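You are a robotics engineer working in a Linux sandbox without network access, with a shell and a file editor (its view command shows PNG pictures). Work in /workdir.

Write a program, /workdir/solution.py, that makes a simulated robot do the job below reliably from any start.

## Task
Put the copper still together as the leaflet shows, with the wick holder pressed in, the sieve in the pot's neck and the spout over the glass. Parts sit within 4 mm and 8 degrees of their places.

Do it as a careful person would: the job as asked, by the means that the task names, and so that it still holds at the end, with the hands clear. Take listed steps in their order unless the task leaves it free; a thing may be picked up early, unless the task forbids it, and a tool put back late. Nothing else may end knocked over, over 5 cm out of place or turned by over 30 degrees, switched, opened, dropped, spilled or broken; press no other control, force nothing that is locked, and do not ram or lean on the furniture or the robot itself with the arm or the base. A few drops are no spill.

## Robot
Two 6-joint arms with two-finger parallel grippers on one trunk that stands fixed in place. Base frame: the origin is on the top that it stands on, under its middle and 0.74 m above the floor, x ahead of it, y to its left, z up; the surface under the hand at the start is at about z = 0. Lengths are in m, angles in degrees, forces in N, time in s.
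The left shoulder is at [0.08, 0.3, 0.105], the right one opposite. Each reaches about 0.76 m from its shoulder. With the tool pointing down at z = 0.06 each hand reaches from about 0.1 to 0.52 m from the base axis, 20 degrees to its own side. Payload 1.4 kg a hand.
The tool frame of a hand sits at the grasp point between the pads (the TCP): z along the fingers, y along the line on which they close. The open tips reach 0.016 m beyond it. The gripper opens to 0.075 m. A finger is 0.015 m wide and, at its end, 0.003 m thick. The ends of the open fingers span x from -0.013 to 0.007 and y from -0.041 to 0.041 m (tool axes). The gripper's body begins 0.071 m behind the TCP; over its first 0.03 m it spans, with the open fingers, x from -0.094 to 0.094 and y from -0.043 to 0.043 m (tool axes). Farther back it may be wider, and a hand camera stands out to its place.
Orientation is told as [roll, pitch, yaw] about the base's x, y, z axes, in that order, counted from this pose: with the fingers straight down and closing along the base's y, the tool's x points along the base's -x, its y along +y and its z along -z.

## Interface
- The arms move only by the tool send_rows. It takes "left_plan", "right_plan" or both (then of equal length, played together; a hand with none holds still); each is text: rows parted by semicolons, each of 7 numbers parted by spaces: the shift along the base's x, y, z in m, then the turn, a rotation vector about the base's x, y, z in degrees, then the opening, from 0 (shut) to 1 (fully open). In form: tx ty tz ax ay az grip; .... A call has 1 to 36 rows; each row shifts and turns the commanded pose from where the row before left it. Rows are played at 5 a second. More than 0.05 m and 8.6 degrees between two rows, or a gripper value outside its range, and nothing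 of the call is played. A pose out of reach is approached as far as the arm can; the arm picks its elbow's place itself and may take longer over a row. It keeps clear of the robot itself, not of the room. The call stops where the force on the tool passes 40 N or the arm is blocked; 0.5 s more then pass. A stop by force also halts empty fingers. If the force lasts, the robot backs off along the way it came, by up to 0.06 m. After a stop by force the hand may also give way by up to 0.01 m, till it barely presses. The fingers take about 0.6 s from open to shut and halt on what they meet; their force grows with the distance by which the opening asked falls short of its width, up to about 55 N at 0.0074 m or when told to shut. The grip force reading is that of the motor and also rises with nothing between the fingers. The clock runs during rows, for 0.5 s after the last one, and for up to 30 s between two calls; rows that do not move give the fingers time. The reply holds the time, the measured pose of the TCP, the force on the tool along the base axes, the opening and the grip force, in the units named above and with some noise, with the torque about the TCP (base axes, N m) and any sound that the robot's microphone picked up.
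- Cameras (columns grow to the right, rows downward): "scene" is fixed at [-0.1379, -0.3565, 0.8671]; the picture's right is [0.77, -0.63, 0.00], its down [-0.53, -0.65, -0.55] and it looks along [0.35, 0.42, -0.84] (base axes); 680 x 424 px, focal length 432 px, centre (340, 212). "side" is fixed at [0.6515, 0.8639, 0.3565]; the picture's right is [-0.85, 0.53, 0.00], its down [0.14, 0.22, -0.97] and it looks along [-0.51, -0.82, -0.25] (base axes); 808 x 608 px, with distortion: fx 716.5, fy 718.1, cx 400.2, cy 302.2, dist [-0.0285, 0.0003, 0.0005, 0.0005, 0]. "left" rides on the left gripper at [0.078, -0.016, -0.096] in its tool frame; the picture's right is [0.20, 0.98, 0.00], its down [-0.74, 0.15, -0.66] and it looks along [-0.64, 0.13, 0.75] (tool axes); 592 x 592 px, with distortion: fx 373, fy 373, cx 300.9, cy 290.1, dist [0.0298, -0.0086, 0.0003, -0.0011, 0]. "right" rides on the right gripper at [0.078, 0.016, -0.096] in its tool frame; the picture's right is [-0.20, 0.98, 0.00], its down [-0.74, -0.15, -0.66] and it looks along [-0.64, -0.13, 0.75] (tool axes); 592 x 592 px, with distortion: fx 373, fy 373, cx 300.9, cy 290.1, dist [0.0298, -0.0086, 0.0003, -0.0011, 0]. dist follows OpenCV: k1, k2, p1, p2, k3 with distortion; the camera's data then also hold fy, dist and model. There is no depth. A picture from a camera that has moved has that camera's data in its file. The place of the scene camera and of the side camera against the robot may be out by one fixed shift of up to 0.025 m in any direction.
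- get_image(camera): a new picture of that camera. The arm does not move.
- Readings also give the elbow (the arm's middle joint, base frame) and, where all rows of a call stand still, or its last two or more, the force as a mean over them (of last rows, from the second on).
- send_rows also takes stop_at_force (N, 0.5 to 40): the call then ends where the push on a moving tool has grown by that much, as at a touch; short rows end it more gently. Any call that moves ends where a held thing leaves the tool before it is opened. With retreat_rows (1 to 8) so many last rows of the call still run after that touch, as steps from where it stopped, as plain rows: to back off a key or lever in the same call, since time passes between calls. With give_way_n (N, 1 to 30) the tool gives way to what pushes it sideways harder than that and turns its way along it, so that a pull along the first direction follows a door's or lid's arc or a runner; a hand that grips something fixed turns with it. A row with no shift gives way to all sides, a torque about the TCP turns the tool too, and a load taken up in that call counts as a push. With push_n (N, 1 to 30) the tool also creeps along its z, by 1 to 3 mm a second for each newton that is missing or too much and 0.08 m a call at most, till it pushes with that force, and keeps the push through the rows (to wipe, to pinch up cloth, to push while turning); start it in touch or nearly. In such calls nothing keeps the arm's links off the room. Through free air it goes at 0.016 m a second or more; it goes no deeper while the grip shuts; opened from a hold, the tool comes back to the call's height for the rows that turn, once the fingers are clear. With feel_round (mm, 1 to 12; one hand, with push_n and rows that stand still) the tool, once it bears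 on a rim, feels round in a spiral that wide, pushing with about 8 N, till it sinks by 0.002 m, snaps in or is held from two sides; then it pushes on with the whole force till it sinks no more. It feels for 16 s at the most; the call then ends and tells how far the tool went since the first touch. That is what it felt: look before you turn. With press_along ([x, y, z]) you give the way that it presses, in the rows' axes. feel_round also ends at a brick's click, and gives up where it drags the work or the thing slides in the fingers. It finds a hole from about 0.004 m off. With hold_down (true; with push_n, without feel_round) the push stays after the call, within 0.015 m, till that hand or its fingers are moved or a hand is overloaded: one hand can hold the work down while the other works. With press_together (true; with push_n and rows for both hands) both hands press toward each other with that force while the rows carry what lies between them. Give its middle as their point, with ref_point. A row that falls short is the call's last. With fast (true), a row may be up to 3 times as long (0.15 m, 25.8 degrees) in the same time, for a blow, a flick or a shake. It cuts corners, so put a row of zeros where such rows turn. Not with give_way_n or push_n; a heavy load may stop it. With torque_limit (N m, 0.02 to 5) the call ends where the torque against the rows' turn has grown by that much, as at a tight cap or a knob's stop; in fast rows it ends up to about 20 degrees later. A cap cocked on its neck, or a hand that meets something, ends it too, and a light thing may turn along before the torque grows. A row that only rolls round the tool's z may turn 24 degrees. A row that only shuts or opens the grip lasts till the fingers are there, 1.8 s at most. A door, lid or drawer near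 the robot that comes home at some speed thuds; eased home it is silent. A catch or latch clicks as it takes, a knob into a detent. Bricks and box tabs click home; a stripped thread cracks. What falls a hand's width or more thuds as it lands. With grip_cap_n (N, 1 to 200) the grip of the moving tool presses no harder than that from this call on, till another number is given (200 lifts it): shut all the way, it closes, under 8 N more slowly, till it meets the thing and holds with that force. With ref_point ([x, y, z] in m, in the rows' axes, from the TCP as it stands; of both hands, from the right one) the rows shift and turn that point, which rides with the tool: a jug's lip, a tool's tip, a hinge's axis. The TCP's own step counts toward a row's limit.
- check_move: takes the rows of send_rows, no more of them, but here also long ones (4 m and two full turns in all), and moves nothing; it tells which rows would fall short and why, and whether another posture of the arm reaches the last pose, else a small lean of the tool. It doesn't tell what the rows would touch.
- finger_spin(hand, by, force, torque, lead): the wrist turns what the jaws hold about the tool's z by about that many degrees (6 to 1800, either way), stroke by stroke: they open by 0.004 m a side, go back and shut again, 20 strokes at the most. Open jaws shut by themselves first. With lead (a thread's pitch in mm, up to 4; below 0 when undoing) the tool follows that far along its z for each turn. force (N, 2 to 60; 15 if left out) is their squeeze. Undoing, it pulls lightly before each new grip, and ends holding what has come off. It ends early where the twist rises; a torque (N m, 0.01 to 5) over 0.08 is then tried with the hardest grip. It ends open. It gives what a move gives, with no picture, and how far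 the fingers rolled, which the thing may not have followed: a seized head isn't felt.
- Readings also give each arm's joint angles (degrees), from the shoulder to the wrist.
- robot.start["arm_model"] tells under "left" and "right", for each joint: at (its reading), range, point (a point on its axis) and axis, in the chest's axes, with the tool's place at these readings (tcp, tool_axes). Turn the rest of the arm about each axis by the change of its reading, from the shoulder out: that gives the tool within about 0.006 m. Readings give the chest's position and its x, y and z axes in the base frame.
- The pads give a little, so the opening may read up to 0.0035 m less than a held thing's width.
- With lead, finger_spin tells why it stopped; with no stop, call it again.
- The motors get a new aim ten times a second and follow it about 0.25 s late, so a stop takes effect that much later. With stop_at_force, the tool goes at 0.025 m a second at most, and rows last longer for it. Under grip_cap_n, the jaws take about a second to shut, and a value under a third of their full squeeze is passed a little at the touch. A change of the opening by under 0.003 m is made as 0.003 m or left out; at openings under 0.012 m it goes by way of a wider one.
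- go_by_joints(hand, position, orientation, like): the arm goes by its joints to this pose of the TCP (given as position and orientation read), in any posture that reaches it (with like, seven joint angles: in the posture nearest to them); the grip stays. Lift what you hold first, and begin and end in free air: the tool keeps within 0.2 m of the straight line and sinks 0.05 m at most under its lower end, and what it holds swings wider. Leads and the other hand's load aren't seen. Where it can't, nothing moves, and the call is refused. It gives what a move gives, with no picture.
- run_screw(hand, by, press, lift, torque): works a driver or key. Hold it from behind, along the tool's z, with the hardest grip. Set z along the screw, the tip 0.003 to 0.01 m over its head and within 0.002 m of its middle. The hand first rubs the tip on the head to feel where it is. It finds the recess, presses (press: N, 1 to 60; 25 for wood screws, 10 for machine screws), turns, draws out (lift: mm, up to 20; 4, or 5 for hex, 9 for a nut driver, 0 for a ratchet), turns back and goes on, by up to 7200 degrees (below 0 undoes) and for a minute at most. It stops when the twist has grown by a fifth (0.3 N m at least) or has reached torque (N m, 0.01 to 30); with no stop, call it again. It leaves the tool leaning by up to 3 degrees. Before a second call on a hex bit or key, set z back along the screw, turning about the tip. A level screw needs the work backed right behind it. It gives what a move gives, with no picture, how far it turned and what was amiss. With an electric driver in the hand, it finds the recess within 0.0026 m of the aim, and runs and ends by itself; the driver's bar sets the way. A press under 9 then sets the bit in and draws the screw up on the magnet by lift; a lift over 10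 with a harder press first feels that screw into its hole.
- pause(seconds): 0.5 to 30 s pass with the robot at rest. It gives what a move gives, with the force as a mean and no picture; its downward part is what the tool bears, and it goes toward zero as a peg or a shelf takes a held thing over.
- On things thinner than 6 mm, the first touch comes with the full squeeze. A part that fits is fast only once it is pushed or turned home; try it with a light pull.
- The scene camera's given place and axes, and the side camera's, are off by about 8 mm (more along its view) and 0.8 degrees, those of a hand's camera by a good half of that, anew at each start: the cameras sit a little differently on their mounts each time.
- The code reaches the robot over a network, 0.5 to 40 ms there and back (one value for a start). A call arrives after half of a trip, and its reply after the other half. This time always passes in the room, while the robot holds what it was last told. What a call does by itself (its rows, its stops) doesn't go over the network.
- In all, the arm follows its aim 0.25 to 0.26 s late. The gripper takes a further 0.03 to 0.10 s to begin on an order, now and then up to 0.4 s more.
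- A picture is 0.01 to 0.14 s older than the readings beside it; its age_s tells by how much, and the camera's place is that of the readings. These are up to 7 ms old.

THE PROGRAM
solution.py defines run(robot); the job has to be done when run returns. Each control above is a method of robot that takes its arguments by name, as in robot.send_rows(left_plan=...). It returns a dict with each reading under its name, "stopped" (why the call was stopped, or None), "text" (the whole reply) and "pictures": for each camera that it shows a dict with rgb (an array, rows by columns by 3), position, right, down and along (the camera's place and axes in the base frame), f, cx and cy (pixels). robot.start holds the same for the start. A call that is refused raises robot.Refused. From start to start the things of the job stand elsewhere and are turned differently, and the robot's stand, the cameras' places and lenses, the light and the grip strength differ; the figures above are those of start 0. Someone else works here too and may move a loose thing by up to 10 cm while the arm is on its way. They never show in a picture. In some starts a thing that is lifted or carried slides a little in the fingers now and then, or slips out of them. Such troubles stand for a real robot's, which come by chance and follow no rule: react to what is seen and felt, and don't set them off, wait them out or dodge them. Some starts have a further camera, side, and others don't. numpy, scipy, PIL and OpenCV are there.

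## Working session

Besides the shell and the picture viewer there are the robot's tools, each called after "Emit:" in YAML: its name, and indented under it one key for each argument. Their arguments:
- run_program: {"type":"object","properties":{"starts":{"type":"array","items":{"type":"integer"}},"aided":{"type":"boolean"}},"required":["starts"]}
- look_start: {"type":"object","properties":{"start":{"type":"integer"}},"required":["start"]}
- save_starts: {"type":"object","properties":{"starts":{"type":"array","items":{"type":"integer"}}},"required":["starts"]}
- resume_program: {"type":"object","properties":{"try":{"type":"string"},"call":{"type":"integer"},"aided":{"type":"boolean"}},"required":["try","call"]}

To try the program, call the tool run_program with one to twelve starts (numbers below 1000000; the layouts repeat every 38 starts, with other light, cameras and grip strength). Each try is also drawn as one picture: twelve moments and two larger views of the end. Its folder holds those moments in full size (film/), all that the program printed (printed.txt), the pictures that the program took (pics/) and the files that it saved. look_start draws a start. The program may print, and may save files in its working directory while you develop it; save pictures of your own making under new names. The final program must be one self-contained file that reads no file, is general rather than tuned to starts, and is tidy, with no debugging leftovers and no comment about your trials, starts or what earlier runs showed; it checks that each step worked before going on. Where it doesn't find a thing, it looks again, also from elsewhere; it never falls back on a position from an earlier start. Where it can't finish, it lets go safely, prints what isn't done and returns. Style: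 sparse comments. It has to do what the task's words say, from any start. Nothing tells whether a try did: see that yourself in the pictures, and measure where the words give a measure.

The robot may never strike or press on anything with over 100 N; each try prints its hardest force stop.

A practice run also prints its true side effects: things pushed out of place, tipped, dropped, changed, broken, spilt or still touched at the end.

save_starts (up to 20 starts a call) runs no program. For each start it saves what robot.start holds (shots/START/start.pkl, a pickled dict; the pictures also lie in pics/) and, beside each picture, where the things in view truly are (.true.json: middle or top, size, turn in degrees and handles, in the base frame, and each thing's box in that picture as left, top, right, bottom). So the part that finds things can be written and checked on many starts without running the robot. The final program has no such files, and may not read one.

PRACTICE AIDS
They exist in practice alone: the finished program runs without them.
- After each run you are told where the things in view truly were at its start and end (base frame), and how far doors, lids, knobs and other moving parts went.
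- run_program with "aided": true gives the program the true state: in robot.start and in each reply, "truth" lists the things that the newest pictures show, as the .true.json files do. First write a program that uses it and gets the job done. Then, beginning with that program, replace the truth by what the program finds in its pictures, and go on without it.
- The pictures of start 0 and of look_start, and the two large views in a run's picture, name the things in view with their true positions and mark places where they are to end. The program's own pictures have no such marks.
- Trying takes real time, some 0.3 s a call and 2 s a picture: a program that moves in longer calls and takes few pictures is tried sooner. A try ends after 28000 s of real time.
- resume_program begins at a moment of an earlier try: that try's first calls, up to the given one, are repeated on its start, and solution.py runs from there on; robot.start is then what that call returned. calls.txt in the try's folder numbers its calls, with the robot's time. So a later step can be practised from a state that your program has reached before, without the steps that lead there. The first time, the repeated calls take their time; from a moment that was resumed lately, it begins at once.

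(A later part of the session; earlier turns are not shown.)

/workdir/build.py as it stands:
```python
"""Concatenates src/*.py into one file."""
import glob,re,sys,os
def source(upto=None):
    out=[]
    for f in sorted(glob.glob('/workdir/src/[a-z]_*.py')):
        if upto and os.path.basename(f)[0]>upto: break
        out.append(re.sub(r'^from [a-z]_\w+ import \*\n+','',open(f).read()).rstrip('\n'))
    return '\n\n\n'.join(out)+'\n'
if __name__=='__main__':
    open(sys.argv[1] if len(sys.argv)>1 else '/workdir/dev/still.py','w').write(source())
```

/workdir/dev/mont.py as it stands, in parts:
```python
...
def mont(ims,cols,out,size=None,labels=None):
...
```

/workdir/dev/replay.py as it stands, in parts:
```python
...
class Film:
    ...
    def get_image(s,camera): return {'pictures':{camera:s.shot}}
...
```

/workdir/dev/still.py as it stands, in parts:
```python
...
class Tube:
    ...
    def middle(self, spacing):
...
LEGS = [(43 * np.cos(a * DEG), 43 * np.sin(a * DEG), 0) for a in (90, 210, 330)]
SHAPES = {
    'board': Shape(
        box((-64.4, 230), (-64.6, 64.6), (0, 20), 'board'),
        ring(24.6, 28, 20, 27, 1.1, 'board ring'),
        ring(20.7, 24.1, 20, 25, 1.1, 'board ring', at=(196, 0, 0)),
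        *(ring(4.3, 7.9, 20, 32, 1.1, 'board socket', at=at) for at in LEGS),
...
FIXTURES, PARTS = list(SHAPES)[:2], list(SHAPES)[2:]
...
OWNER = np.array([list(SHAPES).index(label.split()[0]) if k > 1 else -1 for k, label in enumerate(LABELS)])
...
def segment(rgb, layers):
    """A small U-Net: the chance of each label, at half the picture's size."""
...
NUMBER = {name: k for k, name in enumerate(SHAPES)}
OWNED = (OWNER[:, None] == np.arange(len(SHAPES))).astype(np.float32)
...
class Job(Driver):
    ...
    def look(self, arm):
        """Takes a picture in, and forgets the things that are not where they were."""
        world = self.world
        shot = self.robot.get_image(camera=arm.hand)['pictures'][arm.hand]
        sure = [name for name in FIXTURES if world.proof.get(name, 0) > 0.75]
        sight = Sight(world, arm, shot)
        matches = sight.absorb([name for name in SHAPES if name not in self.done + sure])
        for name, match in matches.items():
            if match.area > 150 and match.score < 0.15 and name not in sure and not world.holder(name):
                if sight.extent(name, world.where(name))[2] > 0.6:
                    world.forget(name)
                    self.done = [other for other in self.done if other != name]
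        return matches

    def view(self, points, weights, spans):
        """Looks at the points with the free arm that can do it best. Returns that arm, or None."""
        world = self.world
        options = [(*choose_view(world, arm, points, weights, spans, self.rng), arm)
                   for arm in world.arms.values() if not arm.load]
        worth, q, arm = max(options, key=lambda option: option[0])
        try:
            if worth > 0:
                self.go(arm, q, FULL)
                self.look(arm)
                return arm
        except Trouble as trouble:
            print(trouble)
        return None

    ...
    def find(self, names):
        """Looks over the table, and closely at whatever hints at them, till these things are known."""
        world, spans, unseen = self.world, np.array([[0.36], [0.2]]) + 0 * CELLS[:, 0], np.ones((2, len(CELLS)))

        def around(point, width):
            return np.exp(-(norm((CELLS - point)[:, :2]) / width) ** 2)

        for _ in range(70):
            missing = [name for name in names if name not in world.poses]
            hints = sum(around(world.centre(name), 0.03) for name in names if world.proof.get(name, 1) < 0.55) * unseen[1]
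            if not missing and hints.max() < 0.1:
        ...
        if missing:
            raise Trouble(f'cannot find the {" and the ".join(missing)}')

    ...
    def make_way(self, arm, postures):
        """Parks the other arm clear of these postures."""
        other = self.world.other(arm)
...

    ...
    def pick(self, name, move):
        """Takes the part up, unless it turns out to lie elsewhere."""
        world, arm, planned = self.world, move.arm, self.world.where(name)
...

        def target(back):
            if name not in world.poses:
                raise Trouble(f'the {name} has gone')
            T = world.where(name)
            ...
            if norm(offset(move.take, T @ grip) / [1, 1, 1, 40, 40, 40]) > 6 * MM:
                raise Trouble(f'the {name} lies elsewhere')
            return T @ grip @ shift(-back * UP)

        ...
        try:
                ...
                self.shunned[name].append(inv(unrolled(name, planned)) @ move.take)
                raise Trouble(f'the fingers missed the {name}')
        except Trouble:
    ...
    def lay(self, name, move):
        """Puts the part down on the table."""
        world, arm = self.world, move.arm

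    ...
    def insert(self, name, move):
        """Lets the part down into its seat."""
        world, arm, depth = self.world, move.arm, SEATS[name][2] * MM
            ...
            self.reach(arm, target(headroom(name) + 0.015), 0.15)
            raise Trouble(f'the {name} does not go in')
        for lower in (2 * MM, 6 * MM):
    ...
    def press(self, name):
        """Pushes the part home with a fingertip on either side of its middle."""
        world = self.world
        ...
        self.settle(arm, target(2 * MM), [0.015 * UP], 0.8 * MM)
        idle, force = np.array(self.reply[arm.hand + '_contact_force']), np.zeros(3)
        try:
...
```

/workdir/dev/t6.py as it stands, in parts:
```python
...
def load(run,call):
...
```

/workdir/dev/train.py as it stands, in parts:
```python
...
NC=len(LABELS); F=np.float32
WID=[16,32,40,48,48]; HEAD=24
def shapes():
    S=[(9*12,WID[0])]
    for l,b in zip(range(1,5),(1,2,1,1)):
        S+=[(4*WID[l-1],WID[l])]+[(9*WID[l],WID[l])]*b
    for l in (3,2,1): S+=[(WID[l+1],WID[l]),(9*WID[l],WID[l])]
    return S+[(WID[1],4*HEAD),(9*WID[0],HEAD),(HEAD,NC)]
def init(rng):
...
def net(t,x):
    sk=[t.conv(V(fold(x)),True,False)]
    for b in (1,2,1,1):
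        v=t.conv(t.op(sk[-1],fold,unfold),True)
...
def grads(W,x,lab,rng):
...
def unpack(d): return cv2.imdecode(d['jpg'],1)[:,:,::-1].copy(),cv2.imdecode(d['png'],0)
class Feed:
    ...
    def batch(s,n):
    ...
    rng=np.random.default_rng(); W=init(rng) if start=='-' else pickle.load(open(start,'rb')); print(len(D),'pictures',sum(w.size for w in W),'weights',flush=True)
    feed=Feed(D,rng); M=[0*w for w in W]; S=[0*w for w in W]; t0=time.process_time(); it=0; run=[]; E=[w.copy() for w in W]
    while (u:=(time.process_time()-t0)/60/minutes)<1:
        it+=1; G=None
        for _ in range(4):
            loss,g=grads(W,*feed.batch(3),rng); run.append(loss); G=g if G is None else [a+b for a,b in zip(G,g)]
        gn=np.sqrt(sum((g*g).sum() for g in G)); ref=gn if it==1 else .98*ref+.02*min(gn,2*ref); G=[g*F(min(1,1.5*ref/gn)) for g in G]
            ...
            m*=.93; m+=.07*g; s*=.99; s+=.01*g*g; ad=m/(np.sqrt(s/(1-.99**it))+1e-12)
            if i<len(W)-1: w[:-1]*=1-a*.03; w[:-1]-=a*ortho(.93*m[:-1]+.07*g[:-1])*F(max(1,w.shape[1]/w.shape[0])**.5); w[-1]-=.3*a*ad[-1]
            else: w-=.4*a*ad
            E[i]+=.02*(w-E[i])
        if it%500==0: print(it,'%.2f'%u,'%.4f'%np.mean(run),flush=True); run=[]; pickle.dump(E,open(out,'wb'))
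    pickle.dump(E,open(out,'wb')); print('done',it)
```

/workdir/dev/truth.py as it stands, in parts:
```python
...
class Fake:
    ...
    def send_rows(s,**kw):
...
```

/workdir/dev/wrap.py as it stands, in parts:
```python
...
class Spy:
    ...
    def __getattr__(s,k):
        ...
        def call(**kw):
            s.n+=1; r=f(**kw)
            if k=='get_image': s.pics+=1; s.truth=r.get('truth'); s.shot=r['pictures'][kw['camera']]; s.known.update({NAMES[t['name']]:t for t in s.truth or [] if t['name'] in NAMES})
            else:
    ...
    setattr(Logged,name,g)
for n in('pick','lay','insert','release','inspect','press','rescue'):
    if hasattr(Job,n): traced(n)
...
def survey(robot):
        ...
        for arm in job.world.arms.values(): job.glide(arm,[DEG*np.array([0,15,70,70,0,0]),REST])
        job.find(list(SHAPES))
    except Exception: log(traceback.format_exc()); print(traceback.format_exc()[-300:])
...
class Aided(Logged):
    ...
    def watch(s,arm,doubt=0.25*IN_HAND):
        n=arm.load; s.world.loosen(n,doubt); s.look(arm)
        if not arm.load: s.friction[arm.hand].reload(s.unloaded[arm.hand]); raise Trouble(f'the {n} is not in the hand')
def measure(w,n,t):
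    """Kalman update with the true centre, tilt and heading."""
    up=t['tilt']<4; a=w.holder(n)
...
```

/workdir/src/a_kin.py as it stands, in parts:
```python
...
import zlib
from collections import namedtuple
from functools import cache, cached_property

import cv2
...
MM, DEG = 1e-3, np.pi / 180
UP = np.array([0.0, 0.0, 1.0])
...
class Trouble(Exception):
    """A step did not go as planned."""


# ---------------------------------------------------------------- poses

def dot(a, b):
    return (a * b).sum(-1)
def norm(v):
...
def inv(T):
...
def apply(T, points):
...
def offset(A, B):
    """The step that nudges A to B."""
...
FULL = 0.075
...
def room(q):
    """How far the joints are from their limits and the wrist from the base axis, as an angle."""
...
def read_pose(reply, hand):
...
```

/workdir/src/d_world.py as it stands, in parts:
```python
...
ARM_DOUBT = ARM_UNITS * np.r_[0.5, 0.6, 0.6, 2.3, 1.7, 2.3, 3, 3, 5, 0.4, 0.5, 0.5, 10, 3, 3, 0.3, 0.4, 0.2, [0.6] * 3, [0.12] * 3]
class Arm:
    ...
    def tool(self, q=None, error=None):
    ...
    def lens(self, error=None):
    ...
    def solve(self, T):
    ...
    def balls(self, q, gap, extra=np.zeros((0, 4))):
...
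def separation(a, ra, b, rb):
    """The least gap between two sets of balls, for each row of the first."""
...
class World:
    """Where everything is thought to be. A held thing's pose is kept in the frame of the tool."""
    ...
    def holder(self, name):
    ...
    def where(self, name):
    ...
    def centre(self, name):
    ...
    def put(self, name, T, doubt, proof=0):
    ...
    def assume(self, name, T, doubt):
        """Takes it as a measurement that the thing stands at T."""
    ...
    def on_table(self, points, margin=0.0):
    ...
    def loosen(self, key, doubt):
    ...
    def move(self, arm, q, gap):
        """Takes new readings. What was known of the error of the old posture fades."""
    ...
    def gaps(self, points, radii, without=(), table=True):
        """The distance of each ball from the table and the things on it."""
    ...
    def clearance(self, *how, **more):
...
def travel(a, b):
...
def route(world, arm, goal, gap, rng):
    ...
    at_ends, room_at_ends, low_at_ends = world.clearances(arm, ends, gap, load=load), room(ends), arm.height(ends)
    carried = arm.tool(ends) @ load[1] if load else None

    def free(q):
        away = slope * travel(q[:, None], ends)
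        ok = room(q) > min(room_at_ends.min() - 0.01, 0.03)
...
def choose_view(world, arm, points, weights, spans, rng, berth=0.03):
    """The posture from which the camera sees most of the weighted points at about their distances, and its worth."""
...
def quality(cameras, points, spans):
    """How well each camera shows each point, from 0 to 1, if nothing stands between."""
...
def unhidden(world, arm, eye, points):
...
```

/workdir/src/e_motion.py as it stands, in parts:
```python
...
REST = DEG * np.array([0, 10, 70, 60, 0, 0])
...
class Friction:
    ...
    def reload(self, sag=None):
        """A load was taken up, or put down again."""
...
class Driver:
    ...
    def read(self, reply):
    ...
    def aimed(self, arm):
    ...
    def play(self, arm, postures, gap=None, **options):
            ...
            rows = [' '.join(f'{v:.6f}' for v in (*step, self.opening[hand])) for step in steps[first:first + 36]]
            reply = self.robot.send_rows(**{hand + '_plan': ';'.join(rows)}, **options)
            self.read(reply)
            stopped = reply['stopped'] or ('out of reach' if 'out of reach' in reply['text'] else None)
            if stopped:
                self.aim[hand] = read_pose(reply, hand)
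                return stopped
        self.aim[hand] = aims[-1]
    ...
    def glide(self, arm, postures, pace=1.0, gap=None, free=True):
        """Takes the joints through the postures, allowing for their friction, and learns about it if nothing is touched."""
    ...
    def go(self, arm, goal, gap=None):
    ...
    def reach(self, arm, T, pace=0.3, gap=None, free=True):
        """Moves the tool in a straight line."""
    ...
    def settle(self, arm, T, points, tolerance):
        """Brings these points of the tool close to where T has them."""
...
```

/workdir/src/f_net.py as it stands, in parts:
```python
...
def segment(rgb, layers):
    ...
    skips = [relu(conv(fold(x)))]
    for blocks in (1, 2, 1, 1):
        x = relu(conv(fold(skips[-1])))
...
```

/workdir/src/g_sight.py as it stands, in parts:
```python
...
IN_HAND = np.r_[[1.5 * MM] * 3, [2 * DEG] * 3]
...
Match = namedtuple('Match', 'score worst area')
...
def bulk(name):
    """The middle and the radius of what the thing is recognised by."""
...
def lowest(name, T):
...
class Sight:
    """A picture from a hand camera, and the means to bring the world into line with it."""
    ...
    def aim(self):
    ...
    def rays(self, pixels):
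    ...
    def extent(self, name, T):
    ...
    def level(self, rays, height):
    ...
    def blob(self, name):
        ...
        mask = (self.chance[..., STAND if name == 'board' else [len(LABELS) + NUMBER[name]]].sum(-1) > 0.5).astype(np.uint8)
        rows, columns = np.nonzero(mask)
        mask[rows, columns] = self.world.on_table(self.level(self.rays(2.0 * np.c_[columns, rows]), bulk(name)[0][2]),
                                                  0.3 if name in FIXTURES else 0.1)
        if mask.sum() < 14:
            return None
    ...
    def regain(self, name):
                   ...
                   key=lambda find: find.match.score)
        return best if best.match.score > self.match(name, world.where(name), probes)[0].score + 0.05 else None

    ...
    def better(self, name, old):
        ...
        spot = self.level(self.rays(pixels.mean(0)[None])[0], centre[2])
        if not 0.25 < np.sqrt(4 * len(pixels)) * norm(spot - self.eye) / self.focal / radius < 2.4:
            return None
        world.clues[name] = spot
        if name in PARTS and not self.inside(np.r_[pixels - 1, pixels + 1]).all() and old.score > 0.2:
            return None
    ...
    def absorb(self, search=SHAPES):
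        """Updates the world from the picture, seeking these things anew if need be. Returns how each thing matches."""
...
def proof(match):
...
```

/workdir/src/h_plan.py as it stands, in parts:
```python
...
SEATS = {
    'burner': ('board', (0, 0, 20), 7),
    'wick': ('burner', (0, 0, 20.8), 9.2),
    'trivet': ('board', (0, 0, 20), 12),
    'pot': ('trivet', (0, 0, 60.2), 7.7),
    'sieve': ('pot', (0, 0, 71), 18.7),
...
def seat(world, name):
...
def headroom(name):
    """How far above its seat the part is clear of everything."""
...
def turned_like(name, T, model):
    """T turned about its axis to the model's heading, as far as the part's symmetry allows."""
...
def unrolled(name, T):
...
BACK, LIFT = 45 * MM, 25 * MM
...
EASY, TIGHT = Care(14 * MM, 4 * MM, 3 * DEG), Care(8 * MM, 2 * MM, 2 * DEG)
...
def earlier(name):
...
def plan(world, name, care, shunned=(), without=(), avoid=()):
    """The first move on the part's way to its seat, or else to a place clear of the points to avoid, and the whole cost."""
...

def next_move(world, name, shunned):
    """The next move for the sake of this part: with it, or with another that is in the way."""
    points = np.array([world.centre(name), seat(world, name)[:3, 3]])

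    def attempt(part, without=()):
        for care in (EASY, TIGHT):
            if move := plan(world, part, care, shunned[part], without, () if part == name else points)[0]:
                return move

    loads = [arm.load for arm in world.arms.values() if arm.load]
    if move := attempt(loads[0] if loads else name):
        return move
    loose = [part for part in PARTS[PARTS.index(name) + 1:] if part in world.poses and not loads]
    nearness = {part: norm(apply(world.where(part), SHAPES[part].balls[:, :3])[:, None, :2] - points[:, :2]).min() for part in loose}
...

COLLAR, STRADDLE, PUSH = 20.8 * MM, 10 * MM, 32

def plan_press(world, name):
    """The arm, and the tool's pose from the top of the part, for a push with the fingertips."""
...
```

```bash
cd /workdir; cat > src/i_job.py <<'E'
from h_plan import *


# ---------------------------------------------------------------- the job

PARKS = DEG * np.array([[turn, -20, 75, 65, 0, 0] for turn in (-70, -35, 0, 35, 70)])
LET_GO = np.r_[[1.5 * MM] * 2, 3 * MM, [2.5 * DEG] * 3]
FEET = {'trivet': LEGS, 'pail': [(0, 0, 0), (25, 0, 0)], 'pipe': [(0, 0, 81), (130, 0, 0)]}
PROBES = MM * np.array([(0, 0, 0), (0, 0, 0), (0, 0, 0), (1.3, 0, 0), (-0.7, 1.1, 0), (-0.7, -1.1, 0), (0, 0, 0)])
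CELLS = np.mgrid[-0.14:0.67:0.04, -0.82:0.83:0.04, 0.02:0.03].reshape(3, -1).T


def feet(name):
    return np.array(FEET.get(name, [(0, 0, 0)])) * MM


def apart(A, B):
    """How much two poses differ, as a length: a degree counts as half a millimetre."""
    return norm(offset(A, B) / [1, 1, 1, 35, 35, 35])


class Job(Driver):
    def __init__(self, robot):
        super().__init__(robot, World())
        self.done, self.shunned, self.unloaded = [], {name: [] for name in PARTS}, {}
        self.strikes, self.unfound, self.pressed, self.stow = Counter(), set(), False, False

    def play(self, arm, postures, gap=None, **options):
        stopped, name = super().play(arm, postures, gap, **options), arm.load
        if name and (arm.gap < 2 * MM or 'left the tool' in str(stopped)):
            self.drop(arm)
            raise Trouble(f'the {name} has slipped out of the hand')
        return stopped

    # ------------------------------------------------------------ looking

    def look(self, arm):
        """Takes a picture in, and forgets the things that are not where they were."""
        world = self.world
        shot = self.robot.get_image(camera=arm.hand)['pictures'][arm.hand]
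        sure = [name for name in FIXTURES if world.proof.get(name, 0) > 0.75]
        sight = Sight(world, arm, shot)
        matches = sight.absorb([name for name in SHAPES if name not in self.done + sure])
        for name, match in matches.items():
            if match.score > 0.5 or name in sure or world.holder(name):
                self.strikes[name] = 0
            elif match.score < 0.15 and match.area > (800 if name in self.done else 150):
                self.strikes[name] += sight.extent(name, world.where(name))[2] > 0.6
                if self.strikes[name] > (2 if name in self.done else 0):
                    self.forget(name)
        return matches

    def forget(self, name):
        self.world.forget(name)
        self.strikes[name] = 0
        if name in self.done:
            del self.done[self.done.index(name):]

    def view(self, points, weights, spans):
        """Looks at the points with the free arm that can do it best. Returns that arm, or None."""
        world = self.world
        options = [(*choose_view(world, arm, points, weights, spans, self.rng), arm)
                   for arm in world.arms.values() if not arm.load]
        worth, q, arm = max(options, key=lambda option: option[0])
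        try:
            if worth > 0:
                self.go(arm, q, FULL)
                self.look(arm)
                return arm
        except Trouble as trouble:
            print(trouble)
        return None

    def inspect(self, name, span=0.2):
        points = apply(self.world.where(name), SHAPES[name].balls[::7, :3])
        ones = np.ones(len(points))
        for stretch in (1, 1.3, 1.8):
            if self.view(points, ones, ones * stretch * max(span, 1.8 * SHAPES[name].radius)):
                return

    def find(self, needed, doubted):
        """Looks over the table, and closely at whatever hints at a thing, till all are known and the doubted ones clearly."""
        world, spans, unseen = self.world, np.array([[0.36], [0.2]]) + 0 * CELLS[:, 0], np.ones((2, len(CELLS)))

        def around(point, width):
            return np.exp(-(norm((CELLS - point)[:, :2]) / width) ** 2)

        for count in range(90):
            missing = [name for name in SHAPES if name not in world.poses]
            if count == 50:
                self.unfound.update(missing)
            missing = [name for name in missing if name in needed or name not in self.unfound]
            hints = sum(around(world.centre(name), 0.03) for name in doubted if world.proof.get(name, 1) < 0.55) * unseen[1]
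            if not missing and (hints.max() < 0.1 or count > 50):
                return
            hints += sum(around(world.clues[name], 0.03) for name in missing if name in world.clues) * unseen[1]
            likely = sum(0.03 + around(world.last_seen[name], 0.15) if name in world.last_seen else 1 for name in missing)
            weights = unseen * [[1], [0.04]] * likely * world.on_table(CELLS) + [[0], [25]] * hints
            weights *= world.gaps(CELLS, 0, PARTS, table=False) > -5 * MM
            some = weights > 1e-4 * weights.max()
            arm = self.view(CELLS[some.nonzero()[1]], weights[some], spans[some]) if some.any() else None
            if arm:
                camera = arm.tool() @ arm.lens()
                shown = quality(camera, CELLS, spans) * unhidden(world, arm, camera[:3, 3], CELLS + 0.02 * UP)
                unseen *= 1 - 0.85 * shown
            unseen *= np.where(weights == weights.max(), 0.8, 1)
        raise Lost(f'cannot find the {" and the ".join(missing)}')

    def watch(self, arm, doubt=0.25 * IN_HAND):
        """Looks at how the load lies in the hand. Returns whether that could be told."""
        for scale in (1, 8):
            self.world.loosen(arm.load, np.minimum(scale * doubt, 4 * IN_HAND))
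            score = self.look(arm).get(arm.load, Match(0, 0, 0)).score
            if score > 0.65:
                break
        return score > 0.4

    # ------------------------------------------------------------ single moves

    def make_way(self, arm, postures):
        """Parks the other arm clear of these postures."""
        other = self.world.other(arm)
        points, radii = arm.balls(postures, FULL)
        spots, sizes = other.balls(PARKS, FULL)
        worth = np.minimum([separation(points, radii, spot, sizes).min() for spot in spots], 0.12)
        worth += 3 * self.world.clearance(other, PARKS, FULL, alone=True) - 0.03 * travel(PARKS, other.q)
        if travel(PARKS[worth.argmax()], other.q) > 0.02:
            self.go(other, PARKS[worth.argmax()])

    def withdraw(self, arm, gap):
        self.grip(arm, gap)
        self.reach(arm, arm.tool() @ shift(-BACK * UP), 0.25)

    def pick(self, name, move):
        """Takes the part up, unless it turns out to lie elsewhere."""
        world, arm, planned = self.world, move.arm, self.world.where(name)
        grip = inv(planned) @ move.take

        def target(back):
            if name not in world.poses:
                raise Trouble(f'the {name} has gone')
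            T = world.where(name)
            T = turned_like(name, T, planned) @ grip
            if apart(move.take, T) > 7 * MM:
                raise Trouble(f'the {name} lies elsewhere')
            return T @ shift(-back * UP)

        q = arm.solve(move.take @ shift(-np.array([0.12, 0.095, 0.07, BACK])[:, None] * UP))
        self.make_way(arm, q)
        for outlook in q[:3][(room(q[:3]) > 2 * DEG) & (world.clearance(arm, q[:3], FULL) > 0.015)][:1]:
            self.go(arm, outlook, FULL)
            self.look(arm)
        self.go(arm, arm.solve(target(BACK)), move.gap)
        self.look(arm)
        if world.clearance(arm, arm.solve(np.array([target(0), target(BACK / 2)])), move.gap, [name], tips=2.5).min() < -4 * MM:
            raise Trouble(f'something is in the way of the {name}')
        self.settle(arm, target(BACK - 5 * MM), np.zeros((1, 3)), 1.5 * MM)
        self.shunned[name].append(inv(unrolled(name, planned)) @ move.take)
        try:
            self.reach(arm, target(6 * MM), 0.2)
            self.look(arm)
            self.settle(arm, target(0), [move.depth * UP], 0.9 * MM)
            self.grip(arm, 0, grip_cap_n=30 if name == 'glass' else 200)
            if arm.gap < 2 * MM or abs(arm.gap + MM - move.width) > (8 if name == 'wick' else 5) * MM:
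                world.put(name, world.where(name), 3 * LET_GO)
                raise Trouble(f'the fingers missed the {name}')
        except Trouble:
            self.withdraw(arm, move.gap)
            raise
        taken = arm.tool()
        world.put(name, inv(taken) @ world.where(name), IN_HAND, 1)
        arm.load, self.unloaded[arm.hand] = name, self.friction[arm.hand].terms[:, 0].copy()
        self.friction[arm.hand].reload()
        if name in self.done:
            self.done.remove(name)
        self.reach(arm, shift(LIFT * UP) @ taken, 0.15)
        if not self.watch(arm):
            self.reach(arm, taken, 0.1, free=False)
            self.release(arm, move.gap)
            raise Trouble(f'the {name} is not held well')
        self.shunned[name].pop()

    def unload(self, arm):
        world, name = self.world, arm.load
        T, arm.load, self.stow = world.where(name), None, False
        world.put(name, T, LET_GO, 0.6)
        world.last_seen[name] = world.centre(name)
        self.friction[arm.hand].reload(self.unloaded[arm.hand])
        return name

    def release(self, arm, gap):
        self.unload(arm)
        self.withdraw(arm, gap)
        self.look(arm)

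    def drop(self, arm):
        """The load is gone: into its seat if it was just above it, or else who knows where."""
        world, name = self.world, self.unload(arm)
        if SEATS[name][0] in (*self.done, 'board') and norm((world.where(name) - seat(world, name))[:2, 3]) < 0.015:
            world.put(name, turned_like(name, seat(world, name), world.where(name)), 3 * LET_GO, 0.6)
            self.reach(arm, arm.tool() @ shift(-BACK * UP), 0.25)
            self.inspect(name)
        else:
            self.forget(name)

    def lay(self, name, move):
        """Puts the part down on the table."""
        world, arm = self.world, move.arm

        def target(height):
            return shift((height - lowest(name, move.leave @ world.poses[name])) * UP) @ move.leave

        self.make_way(arm, arm.solve(target(LIFT)[None]))
        self.go(arm, arm.solve(target(LIFT)))
        planned = world.poses[name]
        self.watch(arm)
        if apart(planned, world.poses[name]) > 8 * MM:
            raise Trouble(f'the {name} has slid in the fingers')
        self.reach(arm, target(4 * MM), 0.2)
        self.reach(arm, target(-MM), 0.06, free=False)
        self.release(arm, move.gap)

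    def insert(self, name, move):
        """Lets the part down into its seat."""
        world, arm, depth = self.world, move.arm, SEATS[name][2] * MM

        def target(height, aside=np.zeros(3)):
            if SEATS[name][0] not in world.poses:
                raise Trouble(f'the {SEATS[name][0]} has gone')
            T = turned_like(name, seat(world, name), move.leave @ world.poses[name])
            return shift(height * UP + aside) @ T @ inv(world.poses[name])

        def hover(height, aside=np.zeros(3)):
            self.settle(arm, target(height, aside), apply(world.poses[name], feet(name)), 0.65 * MM)

        def height():
            return (apply(world.where(name), feet(name)) - apply(seat(world, name), feet(name)))[:, 2].max()

        def watch(doubt=0.25 * IN_HAND):
            self.stow = not self.watch(arm, doubt)
            if self.stow:
                raise Trouble(f'cannot tell how the {name} lies in the hand')
            if apart(move.leave, target(0)) > 12 * MM:
                raise Trouble(f'the {name} has slid in the fingers')

        self.make_way(arm, arm.solve(target(headroom(name))[None]))
        self.go(arm, arm.solve(target(headroom(name) + 0.015)))
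        clear = arm.tool()
        watch()
        try:
            if headroom(name) > depth:
                hover(headroom(name) + 4 * MM)
                watch()
            for aside in PROBES:
                self.reach(arm, target(depth + 4 * MM), 0.15)
                watch()
                hover(depth + 1.5 * MM, aside)
                self.reach(arm, target(max(depth - 7 * MM, -2 * MM), aside), 0.04, free=False)
                world.loosen(arm.hand, ARM_DOUBT[18:])
                watch(0.5 * IN_HAND)
                if height() < max(depth - 4 * MM, 1.5 * MM):
                    break
            else:
                self.stow = True
                raise Trouble(f'the {name} does not go in')
        except Trouble:
            if arm.load:
                self.reach(arm, shift((clear - arm.tool())[2, 3] * UP) @ arm.tool(), 0.15, free=False)
            raise
        for lower in (2 * MM, 6 * MM):
            if height() > MM:
                self.reach(arm, shift(-(height() + lower) * UP) @ arm.tool(), 0.08, free=False)
        self.release(arm, move.gap)

    def press(self, name):
        """Pushes the part home with a fingertip on either side of its middle."""
        world = self.world
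        arm, frame = plan_press(world, name)

        def target(height):
            if not self.seated(name, PROUD, 2):
                raise Trouble(f'the {name} is not in its seat')
            return shift(apply(world.where(name), [0, 0, COLLAR]) + height * UP) @ frame

        self.make_way(arm, arm.solve(target(BACK)[None]))
        self.go(arm, arm.solve(target(BACK)), STRADDLE)
        self.look(arm)
        self.reach(arm, target(0.012), 0.2)
        self.look(arm)
        self.settle(arm, target(2 * MM), [0.015 * UP], 0.8 * MM)
        above, idle, force, push = arm.tool(), np.array(self.reply[arm.hand + '_contact_force']), np.zeros(3), PUSH
        for _ in range(12):
            step = np.clip((force - push * UP) / 1500, -0.012, 0.012) - 0.001 * UP
            self.play(arm, arm.solve(shift(np.linspace(0, step, 4)[[1, 2, 3, 3]]) @ arm.tool(self.aimed(arm))))
            force = np.array(self.reply[arm.hand + '_contact_force']) - idle
            if 'snap' in self.reply['text']:
                push = min(push, max(force[2] + 8, 20))
            if force[2] > push - 2:
                self.pressed = True
                break
        self.reach(arm, above, 0.1, free=False)
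        self.reach(arm, shift(BACK * UP) @ above, 0.2)
        world.loosen(name, LET_GO)
        self.look(arm)
        self.pressed = self.pressed and self.seated(name)

    # ------------------------------------------------------------ the steps in their order

    def seated(self, name, proud=0.0, slack=1.0):
        world = self.world
        if not {name, SEATS[name][0], *(['coil'] if name == 'pipe' else [])} <= set(world.poses) or world.holder(name):
            return False
        T = turned_like(name, seat(world, name), world.where(name))
        miss = apply(world.where(name), feet(name)) - apply(T, feet(name))
        miss[:, 2] -= np.clip(miss[:, 2], 0, proud)
        return norm(miss).max() < 3 * MM * slack and norm(offset(T, world.where(name))[3:]) < 6 * DEG * slack + 10 * proud

    def advance(self, name):
        """Takes one step for the sake of this part."""
        world, proud = self.world, PROUD if name == 'wick' and not self.pressed else 0
        self.find([name, *FIXTURES], [name] if name not in world.poses or not self.seated(name, proud, 6) else [])
        if not set(earlier(name)) <= set(self.done):
            return
        for span in (0.18, 0.24):
            if self.seated(name, proud, 6) and not self.seated(name, proud):
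                world.loosen(name, LET_GO)
                self.inspect(name, span)
        if self.seated(name, proud) and proud:
            self.press(name)
        elif self.seated(name, slack=1.3):
            T = turned_like(name, seat(world, name), world.where(name))
            world.assume(name, T, [MM, MM, 0.5 * MM, 0.03, 0.03, 1] if name == 'coil' else [MM, MM, 0.3 * MM, 0.005, 0.005, 1])
            self.done.append(name)
        elif name in world.poses and set(earlier(name)) <= set(self.done):
            self.shift(next_move(world, name, self.shunned, self.stow))

    def shift(self, move):
        if not move.arm.load:
            self.pick(move.name, move)
        elif move.lay_by:
            self.lay(move.name, move)
        else:
            self.insert(move.name, move)

    def review(self):
        """Looks the finished still over; a part that is out of its seat has to be done again."""
        for name in ('dome', 'pail', 'trivet'):
            if name in self.done:
                self.inspect(name, 0.3)
        self.done = list(takewhile(lambda name: self.seated(name, slack=2), self.done))

    def assemble(self):
        if not self.world.poses:
            for arm in self.world.arms.values():
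                self.glide(arm, [DEG * np.array([0, 15, 70, 70, 0, 0]), REST])
            self.find(FIXTURES, list(SHAPES))
        effort = Counter()
        while todo := [name for name in PARTS if name not in self.done]:
            effort[todo[0]] += 1
            if effort[todo[0]] > 45:
                raise Lost(f'gave up on the {todo[0]}')
            try:
                self.advance(todo[0])
                if len(self.done) == len(PARTS):
                    self.review()
            except Trouble as trouble:
                print(trouble)
                effort[todo[0]] += 2

    def work(self):
        try:
            self.assemble()
        except (Trouble, Lost) as trouble:
            print(trouble)
        for arm in list(self.world.arms.values()) * 3:
            try:
                if arm.load:
                    self.shift(next_move(self.world, arm.load, self.shunned, True))
                self.make_way(self.world.other(arm), self.world.other(arm).q[None])
            except Trouble as trouble:
                print(trouble)
        todo = [name for name in PARTS if name not in self.done]
        print(f'not in place: {", ".join(todo)}' if todo else 'the still is put together')


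def run(robot):
    Job(robot).work()
E
python3 - <<'E'
import re
def sub(f,a,b):
    s=open(f).read(); assert a in s,(f,a); open(f,'w').write(s.replace(a,b))
sub('src/a_kin.py','from collections import namedtuple\nfrom functools import cache, cached_property\n','from collections import Counter, namedtuple\nfrom functools import cache, cached_property\nfrom itertools import takewhile\n')
sub('src/a_kin.py','''    """A step did not go as planned."""
''','''    """A step did not go as planned."""


class Lost(Exception):
    """The job cannot be finished."""
''')
sub('src/h_plan.py','COLLAR, STRADDLE, PUSH = 20.8 * MM, 10 * MM, 32','COLLAR, PROUD, STRADDLE, PUSH = 20.8 * MM, 12 * MM, 10 * MM, 32')
sub('src/h_plan.py','''def next_move(world, name, shunned):
    """The next move for the sake of this part: with it, or with another that is in the way."""
    points = np.array([world.centre(name), seat(world, name)[:3, 3]])

    def attempt(part, without=()):
        for care in (EASY, TIGHT):
            if move := plan(world, part, care, shunned[part], without, () if part == name else points)[0]:
                return move

    loads = [arm.load for arm in world.arms.values() if arm.load]
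    if move := attempt(loads[0] if loads else name):
        return move
''','''def next_move(world, name, shunned, stow):
    """The next move for the sake of this part: with it, or with another that is in the way. To stow is to put a load down."""
    loads = [arm.load for arm in world.arms.values() if arm.load]
    points = world.where('board')[None, :3, 3] if name in loads else np.array([world.centre(name), seat(world, name)[:3, 3]])

    def attempt(part, without=(), aside=False):
        for care in (EASY, TIGHT):
            if move := plan(world, part, care, shunned[part], without, points if aside or part != name else ())[0]:
                return move

    if move := loads and not stow and attempt(loads[0]) or attempt(loads[0] if loads else name, aside=bool(loads)):
        return move
''')
sub('src/e_motion.py',"""            reply = self.robot.send_rows(**{hand + '_plan': ';'.join(rows)}, **options)
""","""            try:
                reply = self.robot.send_rows(**{hand + '_plan': ';'.join(rows)}, **options)
            except self.robot.Refused as refusal:
                self.aim[hand] = aims[0] if first == 0 else read_pose(self.reply, hand)
                return f'refused: {refusal}'
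""")
sub('src/d_world.py',"""    carried = arm.tool(ends) @ load[1] if load else None
""","""    carried = arm.tool(ends) @ load[1] if load else None
    if at_ends[1, 0] < min(at_ends[0, 0], -3 * MM):
        return None
""")
sub('src/g_sight.py',"""        rows, columns = np.nonzero(mask)
        mask[rows, columns] = self.world.on_table(self.level(self.rays(2.0 * np.c_[columns, rows]), bulk(name)[0][2]),
                                                  0.3 if name in FIXTURES else 0.1)
""","""        if name not in self.world.last_seen:
            rows, columns = np.nonzero(mask)
            spots = self.level(self.rays(2.0 * np.c_[columns, rows]), bulk(name)[0][2])
            mask[rows, columns] = self.world.on_table(spots, 0.3 if name in FIXTURES else 0.1)
""")
sub('src/g_sight.py',"""        if not 0.25 < np.sqrt(4 * len(pixels)) * norm(spot - self.eye) / self.focal / radius < 2.4:
            return None
        world.clues[name] = spot
""","""        if 0.25 < np.sqrt(4 * len(pixels)) * norm(spot - self.eye) / self.focal / radius < 2.4:
            world.clues[name] = spot
        elif name not in world.last_seen or len(pixels) < 70:
            return None
""")
sub('src/g_sight.py',"""        return best if best.match.score > self.match(name, world.where(name), probes)[0].score + 0.05 else None""","""        return best if best.match.score > max(self.match(name, world.where(name), probes)[0].score + 0.1, 0.6) else None""")
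sub('dev/wrap.py',"""        n=arm.load; s.world.loosen(n,doubt); s.look(arm)
        if not arm.load: s.friction[arm.hand].reload(s.unloaded[arm.hand]); raise Trouble(f'the {n} is not in the hand')
""","""        n=arm.load; s.world.loosen(n,doubt); s.look(arm)
        if not arm.load: s.friction[arm.hand].reload(s.unloaded[arm.hand]); raise Trouble(f'the {n} is not in the hand')
        return True
""")
sub('dev/wrap.py',"job.find(list(SHAPES))","job.find(FIXTURES,list(SHAPES))")
sub('dev/wrap.py',"'press','rescue')","'press','drop','review','forget')")
E
python3 build.py; sleep 420; cat tmp/jl.log | tail -2; tail -1 tmp/t3.log
```

```text
/022_start39 111 qa 0.39 {'coil': 1, 'leaflet': 2, 'column': 2, 'dome': 1, 'pipe': 2} 71s
/022_start41 180 qa 0.39 {'burner': 2, 'glass': 1, 'pail': 1, 'leaflet': 7} 106s
17500 0.94 0.5231
```

```bash
cd /workdir/dev; sleep 200; tail -1 ../tmp/t3.log; cat > ev.py <<'E'
"""ev.py NET GLOB: overlap per part, and false patches"""
import os,sys; os.environ.setdefault('OPENBLAS_NUM_THREADS','1')
import train,still,pickle,glob,cv2,numpy as np
from still import *
W=pickle.load(open(sys.argv[1],'rb')); D=[d for g in sys.argv[2:] for f in sorted(glob.glob(g)) for d in pickle.load(open(f,'rb'))]
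I={n:[] for n in SHAPES}; FP={n:0 for n in SHAPES}; worst=[]
for d in D:
    im,lab=train.unpack(d); p=segment(im,W)@OWNED; lab=lab[::2,::2]; ok=lab<255; own=OWNER[np.minimum(lab,len(OWNER)-1)]
    for n,k in NUMBER.items():
        m=(own==k)&ok; q=p[...,k]*ok
        if m.sum()>40: I[n].append((q*m).sum()/np.maximum(q,m).sum()); worst.append((I[n][-1],n,int(m.sum())*4,d['file']))
        elif (q>.5).sum()>m.sum()+30: FP[n]+=1
print(len(D),' '.join('%s %.2f/%.2f/%d'%(n[:4],np.median(v),np.percentile(v,10),FP[n]) for n,v in I.items() if v))
pickle.dump(sorted(worst,key=lambda w:w[0]),open('../tmp/worst.pkl','wb'))
E
python3 ev.py ../data/w2.pkl ../data/j023_start142.pkl;python3 ev.py ../data/w3.pkl ../data/j023_start142.pkl; python3 ev.py ../data/w3.pkl ../data/s5[01].pkl
```

```text
done 18535
124 boar 0.81/0.59/13 leaf 0.88/0.72/7 burn 0.49/0.01/15 wick 0.44/0.03/15 triv 0.31/0.03/38 pot 0.61/0.10/13 siev 0.70/0.37/12 colu 0.80/0.03/10 dome 0.57/0.07/19 glas 0.72/0.17/13 pail 0.85/0.10/32 coil 0.35/0.17/15 pipe 0.63/0.34/21 ther 0.32/0.08/25
124 boar 0.85/0.64/11 leaf 0.88/0.75/8 burn 0.43/0.01/19 wick 0.19/0.03/21 triv 0.37/0.06/35 pot 0.65/0.10/17 siev 0.79/0.62/14 colu 0.80/0.07/12 dome 0.63/0.08/21 glas 0.75/0.16/4 pail 0.84/0.16/31 coil 0.38/0.21/3 pipe 0.68/0.47/17 ther 0.32/0.16/39
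80 boar 0.91/0.74/13 leaf 0.89/0.66/10 burn 0.84/0.43/10 wick 0.60/0.26/1 triv 0.73/0.25/26 pot 0.69/0.39/11 siev 0.89/0.46/5 colu 0.88/0.74/2 dome 0.79/0.23/9 glas 0.76/0.49/7 pail 0.84/0.26/10 coil 0.65/0.44/2 pipe 0.67/0.27/16 ther 0.40/0.07/9
```

```bash
cd /workdir/dev; cat > evv.py <<'E'
import os,sys; os.environ.setdefault('OPENBLAS_NUM_THREADS','1')
import train,still,pickle,glob,cv2,numpy as np,mont,rv
from still import *
W=pickle.load(open(sys.argv[1],'rb')); D=pickle.load(open(sys.argv[2],'rb')); ims=[]
for k in map(int,sys.argv[3].split(',')):
    im,lab=train.unpack(D[k]); p=segment(im,W)
    ims+=[im[::-1,::-1,::-1].copy(),rv.COL[lab][::-1,::-1].copy(),cv2.resize((p@rv.COL[:p.shape[-1]].astype('f')).astype('u1'),(592,448))[::-1,::-1].copy()]
mont.mont(ims,6,'/workdir/tmp/a.jpg',(296,224))
E
python3 evv.py ../data/w3.pkl ../data/s50.pkl 2,6,10,14,18,22,26,30
```

```text
(no output)
```

View /workdir/tmp/a.jpg

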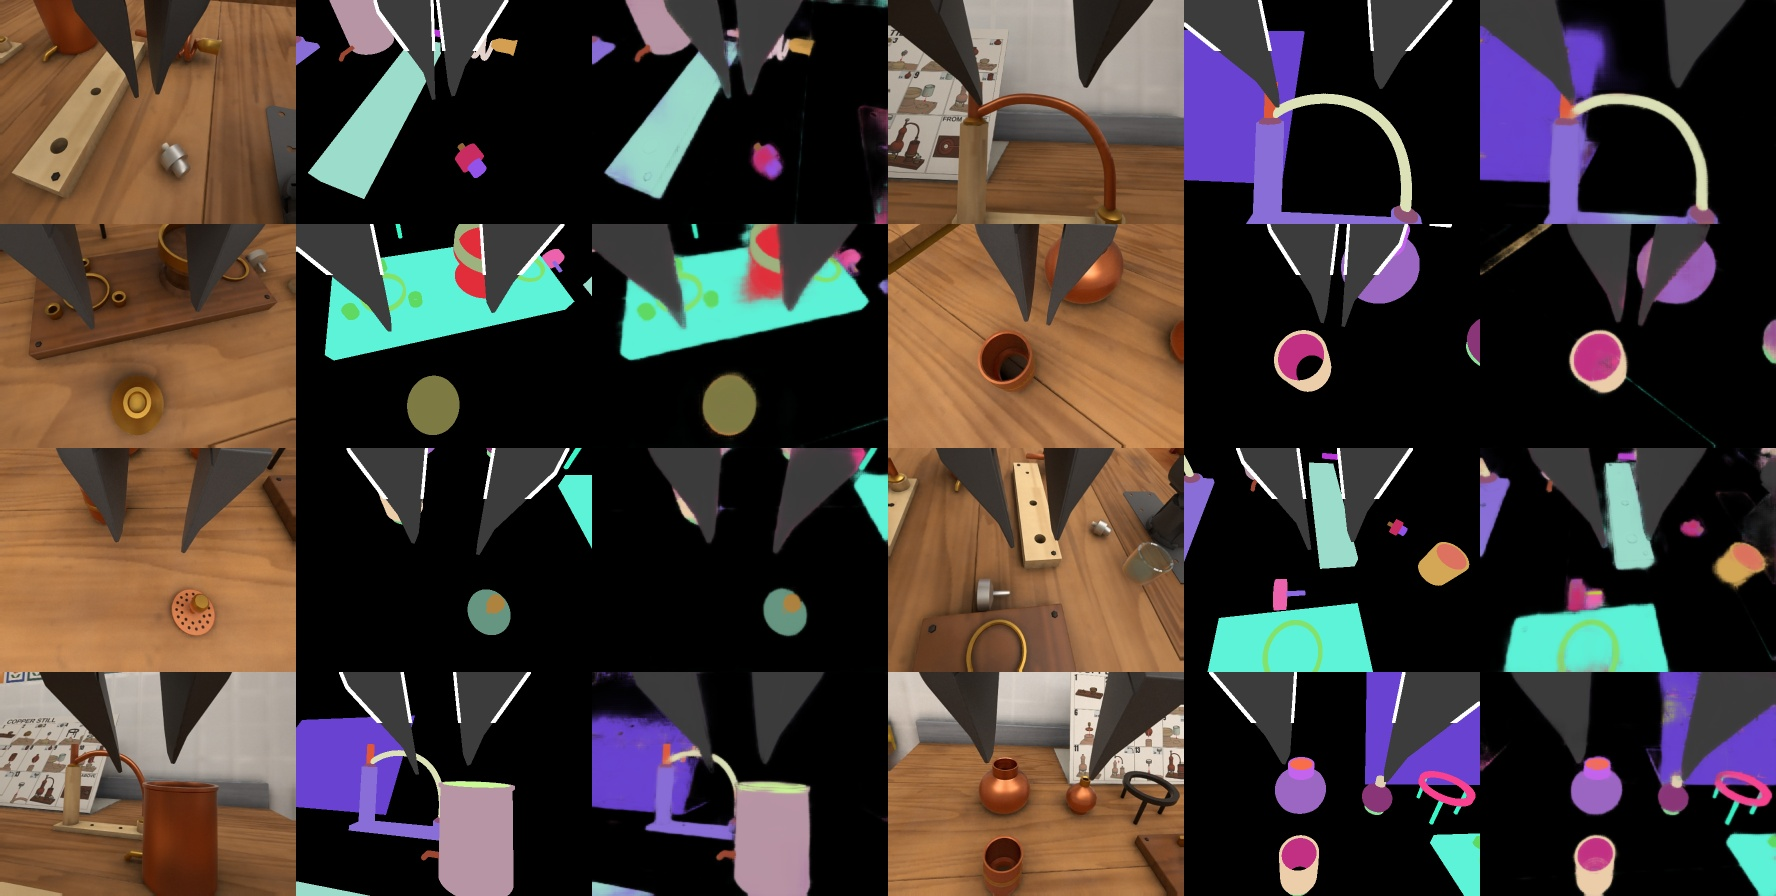

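```bash
cd /workdir/dev; cat > t8.py <<'E'
import os,sys; os.environ.setdefault('OPENBLAS_NUM_THREADS','1')
import train,still,pickle,numpy as np
W=pickle.load(open(sys.argv[1],'rb')); D=pickle.load(open('../data/s50.pkl','rb'))[::5]
acts=[]; r=still.relu
def relu(x): acts.append(((x>0).mean((0,1)),np.sqrt((r(x)**2).mean()))); return r(x)
still.relu=relu
for d in D: still.segment(train.unpack(d)[0],W)
n=len(acts)//len(D)
for k in range(n):
    a=np.mean([x[0] for x in acts[k::n]],0); print(k,len(a),'dead',(a<.002).sum(),'always',(a>.99).sum(),'mean %.2f'%a.mean(),'rms %.2f'%np.mean([x[1] for x in acts[k::n]]))
print([(w.shape,round(float(w[:-1].std()),3)) for w in W])
E
python3 t8.py ../data/w3.pkl; grep -c . ../tmp/t3.log; awk 'NR%4==0' ../tmp/t3.log | tr '\n' ';'; lscpu | grep -i "model name\|flags" | cut -c1-1500 | grep -o "Model name.*\|avx[^ ]*\|amx[^ ]*" | tr '\n' ' '
```

```text
0 16 dead 0 always 0 mean 0.65 rms 0.62
1 32 dead 0 always 0 mean 0.41 rms 0.34
2 32 dead 2 always 0 mean 0.28 rms 0.28
3 40 dead 0 always 0 mean 0.33 rms 0.40
4 40 dead 0 always 0 mean 0.15 rms 0.27
5 40 dead 0 always 0 mean 0.19 rms 0.46
6 48 dead 0 always 0 mean 0.23 rms 0.59
7 48 dead 0 always 0 mean 0.20 rms 0.49
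8 48 dead 4 always 0 mean 0.21 rms 0.71
9 48 dead 0 always 0 mean 0.48 rms 1.06
10 48 dead 0 always 0 mean 0.16 rms 0.72
11 48 dead 0 always 0 mean 0.47 rms 1.16
12 40 dead 0 always 0 mean 0.36 rms 1.14
13 40 dead 0 always 0 mean 0.48 rms 1.68
14 32 dead 0 always 0 mean 0.56 rms 2.01
15 32 dead 1 always 0 mean 0.53 rms 2.27
16 24 dead 0 always 0 mean 0.70 rms 2.96
[((109, 16), 0.179), ((65, 32), 0.158), ((289, 32), 0.084), ((129, 40), 0.108), ((361, 40), 0.073), ((361, 40), 0.077), ((161, 48), 0.094), ((433, 48), 0.068), ((193, 48), 0.082), ((433, 48), 0.064), ((49, 48), 0.139), ((433, 48), 0.066), ((49, 40), 0.133), ((361, 40), 0.078), ((41, 32), 0.155), ((289, 32), 0.079), ((33, 96), 0.132), ((145, 24), 0.096), ((25, 42), 0.4)]
39
1500 0.07 0.9452;3500 0.17 0.9088;5500 0.28 0.9043;7500 0.38 0.8503;9500 0.49 0.8061;11500 0.60 0.7262;13500 0.72 0.6608;15500 0.84 0.5894;17500 0.94 0.5231;bash: lscpu: command not found
```

```bash
cd /workdir/dev; python3 -m cProfile -s tottime train.py ../tmp/x.pkl 0.4 0.001 ../data/w3.pkl '../data/s5*.pkl' | head -34 | cut -c1-150
```

```text
404 pictures 163466 weights
done 112
         1455964 function calls (1440963 primitive calls) in 24.705 seconds

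   Ordered by: internal time

   ncalls  tottime  percall  cumtime  percall filename:lineno(function)
   282240    5.507    0.000    5.507    0.000 train.py:20(acc)
     4480    5.056    0.001    7.886    0.002 train.py:43(back)
     8064    2.009    0.000    5.404    0.001 train.py:26(conv)
     1368    1.795    0.001    1.795    0.001 {imdecode}
      448    1.616    0.004   19.536    0.044 train.py:78(grads)
     3584    1.187    0.000    1.319    0.000 train.py:32(back)
     9202    1.184    0.000    1.184    0.000 {method 'reduce' of 'numpy.ufunc' objects}
     2275    0.852    0.000    0.852    0.000 {method 'copy' of 'numpy.ndarray' objects}
    43966    0.842    0.000    0.842    0.000 {method 'reshape' of 'numpy.ndarray' objects}
        1    0.533    0.533   24.706   24.706 train.py:1(<module>)
     5376    0.395    0.000    0.397    0.000 train.py:57(plus)
     5376    0.390    0.000    0.392    0.000 train.py:61(back)
     2736    0.389    0.000    0.389    0.000 {warpAffine}
     1344    0.326    0.000    3.807    0.003 train.py:122(one)
    20787    0.257    0.000    0.257    0.000 {built-in method numpy.zeros}
     2016    0.252    0.000    0.264    0.000 train.py:89(ortho)
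    21952    0.237    0.000    0.237    0.000 train.py:23(add)
     6831    0.156    0.000    0.197    0.000 _index_tricks_impl.py:344(__getitem__)
      684    0.125    0.000    3.185    0.005 train.py:113(refill)
     2741    0.123    0.000    0.123    0.000 {method 'repeat' of 'numpy.ndarray' objects}
     1368    0.102    0.000    0.592    0.000 train.py:109(warp)
      637    0.101    0.000    0.101    0.000 {GaussianBlur}
    40337    0.071    0.000    0.071    0.000 {built-in method numpy.ascontiguousarray}
     1344    0.054    0.000    0.054    0.000 train.py:66(halve)
     1350    0.050    0.000    0.053    0.000 shape_base.py:380(stack)
     1344    0.046    0.000    0.046    0.000 {morphologyEx}
       40    0.040    0.001    0.040    0.001 {built-in method builtins.compile}
```

```bash
cd /workdir/dev; python3 - <<'E'
def sub(f,a,b):
    s=open(f).read(); assert a in s,(f,a); open(f,'w').write(s.replace(a,b))
sub('train.py','WID=[16,32,40,48,48]; HEAD=24','WID=[24,40,48,64,64]; HEAD=32')
sub('train.py','zip(range(1,5),(1,2,1,1))','zip(range(1,5),(1,2,1,2))')
sub('train.py','for b in (1,2,1,1):','for b in (1,2,1,2):')
sub('train.py','(9*WID[0],HEAD),(HEAD,NC)','(WID[0],HEAD),(HEAD,NC)')
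sub('train.py',"feed=Feed(D,rng); M=","feeds=[(Feed(D,rng,160),4),(Feed(D,rng,192),3),(Feed(D,rng,160),4),(Feed(D,rng,320),1)]; M=")
sub('train.py',"""        for _ in range(4):
            loss,g=grads(W,*feed.batch(3),rng)""","""        for feed,count in feeds:
            loss,g=grads(W,*feed.batch(count),rng)""")
sub('train.py',"w[:-1]*=1-a*.03","w[:-1]*=1-a*.02")
sub('train.py',"if it%500==0","if it%1000==0")
sub('../src/f_net.py','for blocks in (1, 2, 1, 1):','for blocks in (1, 2, 1, 2):')
E
cd ..; python3 build.py; cd dev; python3 - <<'E'
import train,pickle,numpy as np
O=pickle.load(open('../data/w3.pkl','rb')); N=train.init(np.random.default_rng(0))
O.insert(10,None); O[18]=np.r_[O[18][:-1].reshape(9,16,24).sum(0),O[18][-1:]]
G=[9,4,9,4,9,9,4,9,4,9,9,1,9,1,9,1,9,1,1,1]
for k,(o,n,g) in enumerate(zip(O,N,G)):
    if o is None: n*=.2; continue
    go=4 if k==17 else 1; ci,co=(len(o)-1)//g,o.shape[1]//go
    w=n[:-1].reshape(g,-1,go,n.shape[1]//go); w*=.6; w[:,:,:,:co]*=.03; w[:,:ci,:,:co]=o[:-1].reshape(g,ci,go,co); n[-1].reshape(go,-1)[:,:co]=o[-1].reshape(go,co)
pickle.dump(N,open('../data/w3g.pkl','wb')); print(sum(w.size for w in N))
E
python3 ev.py ../data/w3g.pkl ../data/s5[01].pkl; mkdir -p ../data/val; mv ../data/j023_start142.pkl ../data/s50.pkl ../data/s51.pkl ../data/val/
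(nohup python3 train.py ../data/w4a.pkl 17 0.004 ../data/w3g.pkl '../data/s[0-9]*.pkl' '../data/j0*.pkl' > ../tmp/t4a.log 2>&1 &); (nohup python3 train.py ../data/w4b.pkl 17 0.0015 ../data/w3g.pkl '../data/s[0-9]*.pkl' '../data/j0*.pkl' > ../tmp/t4b.log 2>&1 &); sleep 520; cat ../tmp/t4?.log; ps aux | grep train.py | awk '{print $6}'
```

```text
298642
80 boar 0.91/0.72/13 leaf 0.89/0.63/11 burn 0.82/0.38/10 wick 0.59/0.24/1 triv 0.72/0.25/26 pot 0.70/0.39/12 siev 0.87/0.41/5 colu 0.88/0.73/2 dome 0.78/0.23/7 glas 0.73/0.49/6 pail 0.82/0.24/12 coil 0.61/0.41/1 pipe 0.63/0.24/14 ther 0.41/0.07/14
2713 pictures 298642 weights
1000 0.21 0.8551
2000 0.40 0.8097
2713 pictures 298642 weights
1000 0.21 0.7898
2000 0.41 0.7091
468540
468020
2688
```

```bash
cd /workdir/dev; sleep 530; cat ../tmp/t4?.log
```

```text
2713 pictures 298642 weights
1000 0.21 0.8551
2000 0.40 0.8097
3000 0.59 0.7569
4000 0.78 0.6891
5000 0.98 0.6433
done 5090
2713 pictures 298642 weights
1000 0.21 0.7898
2000 0.41 0.7091
3000 0.60 0.6937
4000 0.79 0.6655
5000 0.99 0.6472
done 5051
```

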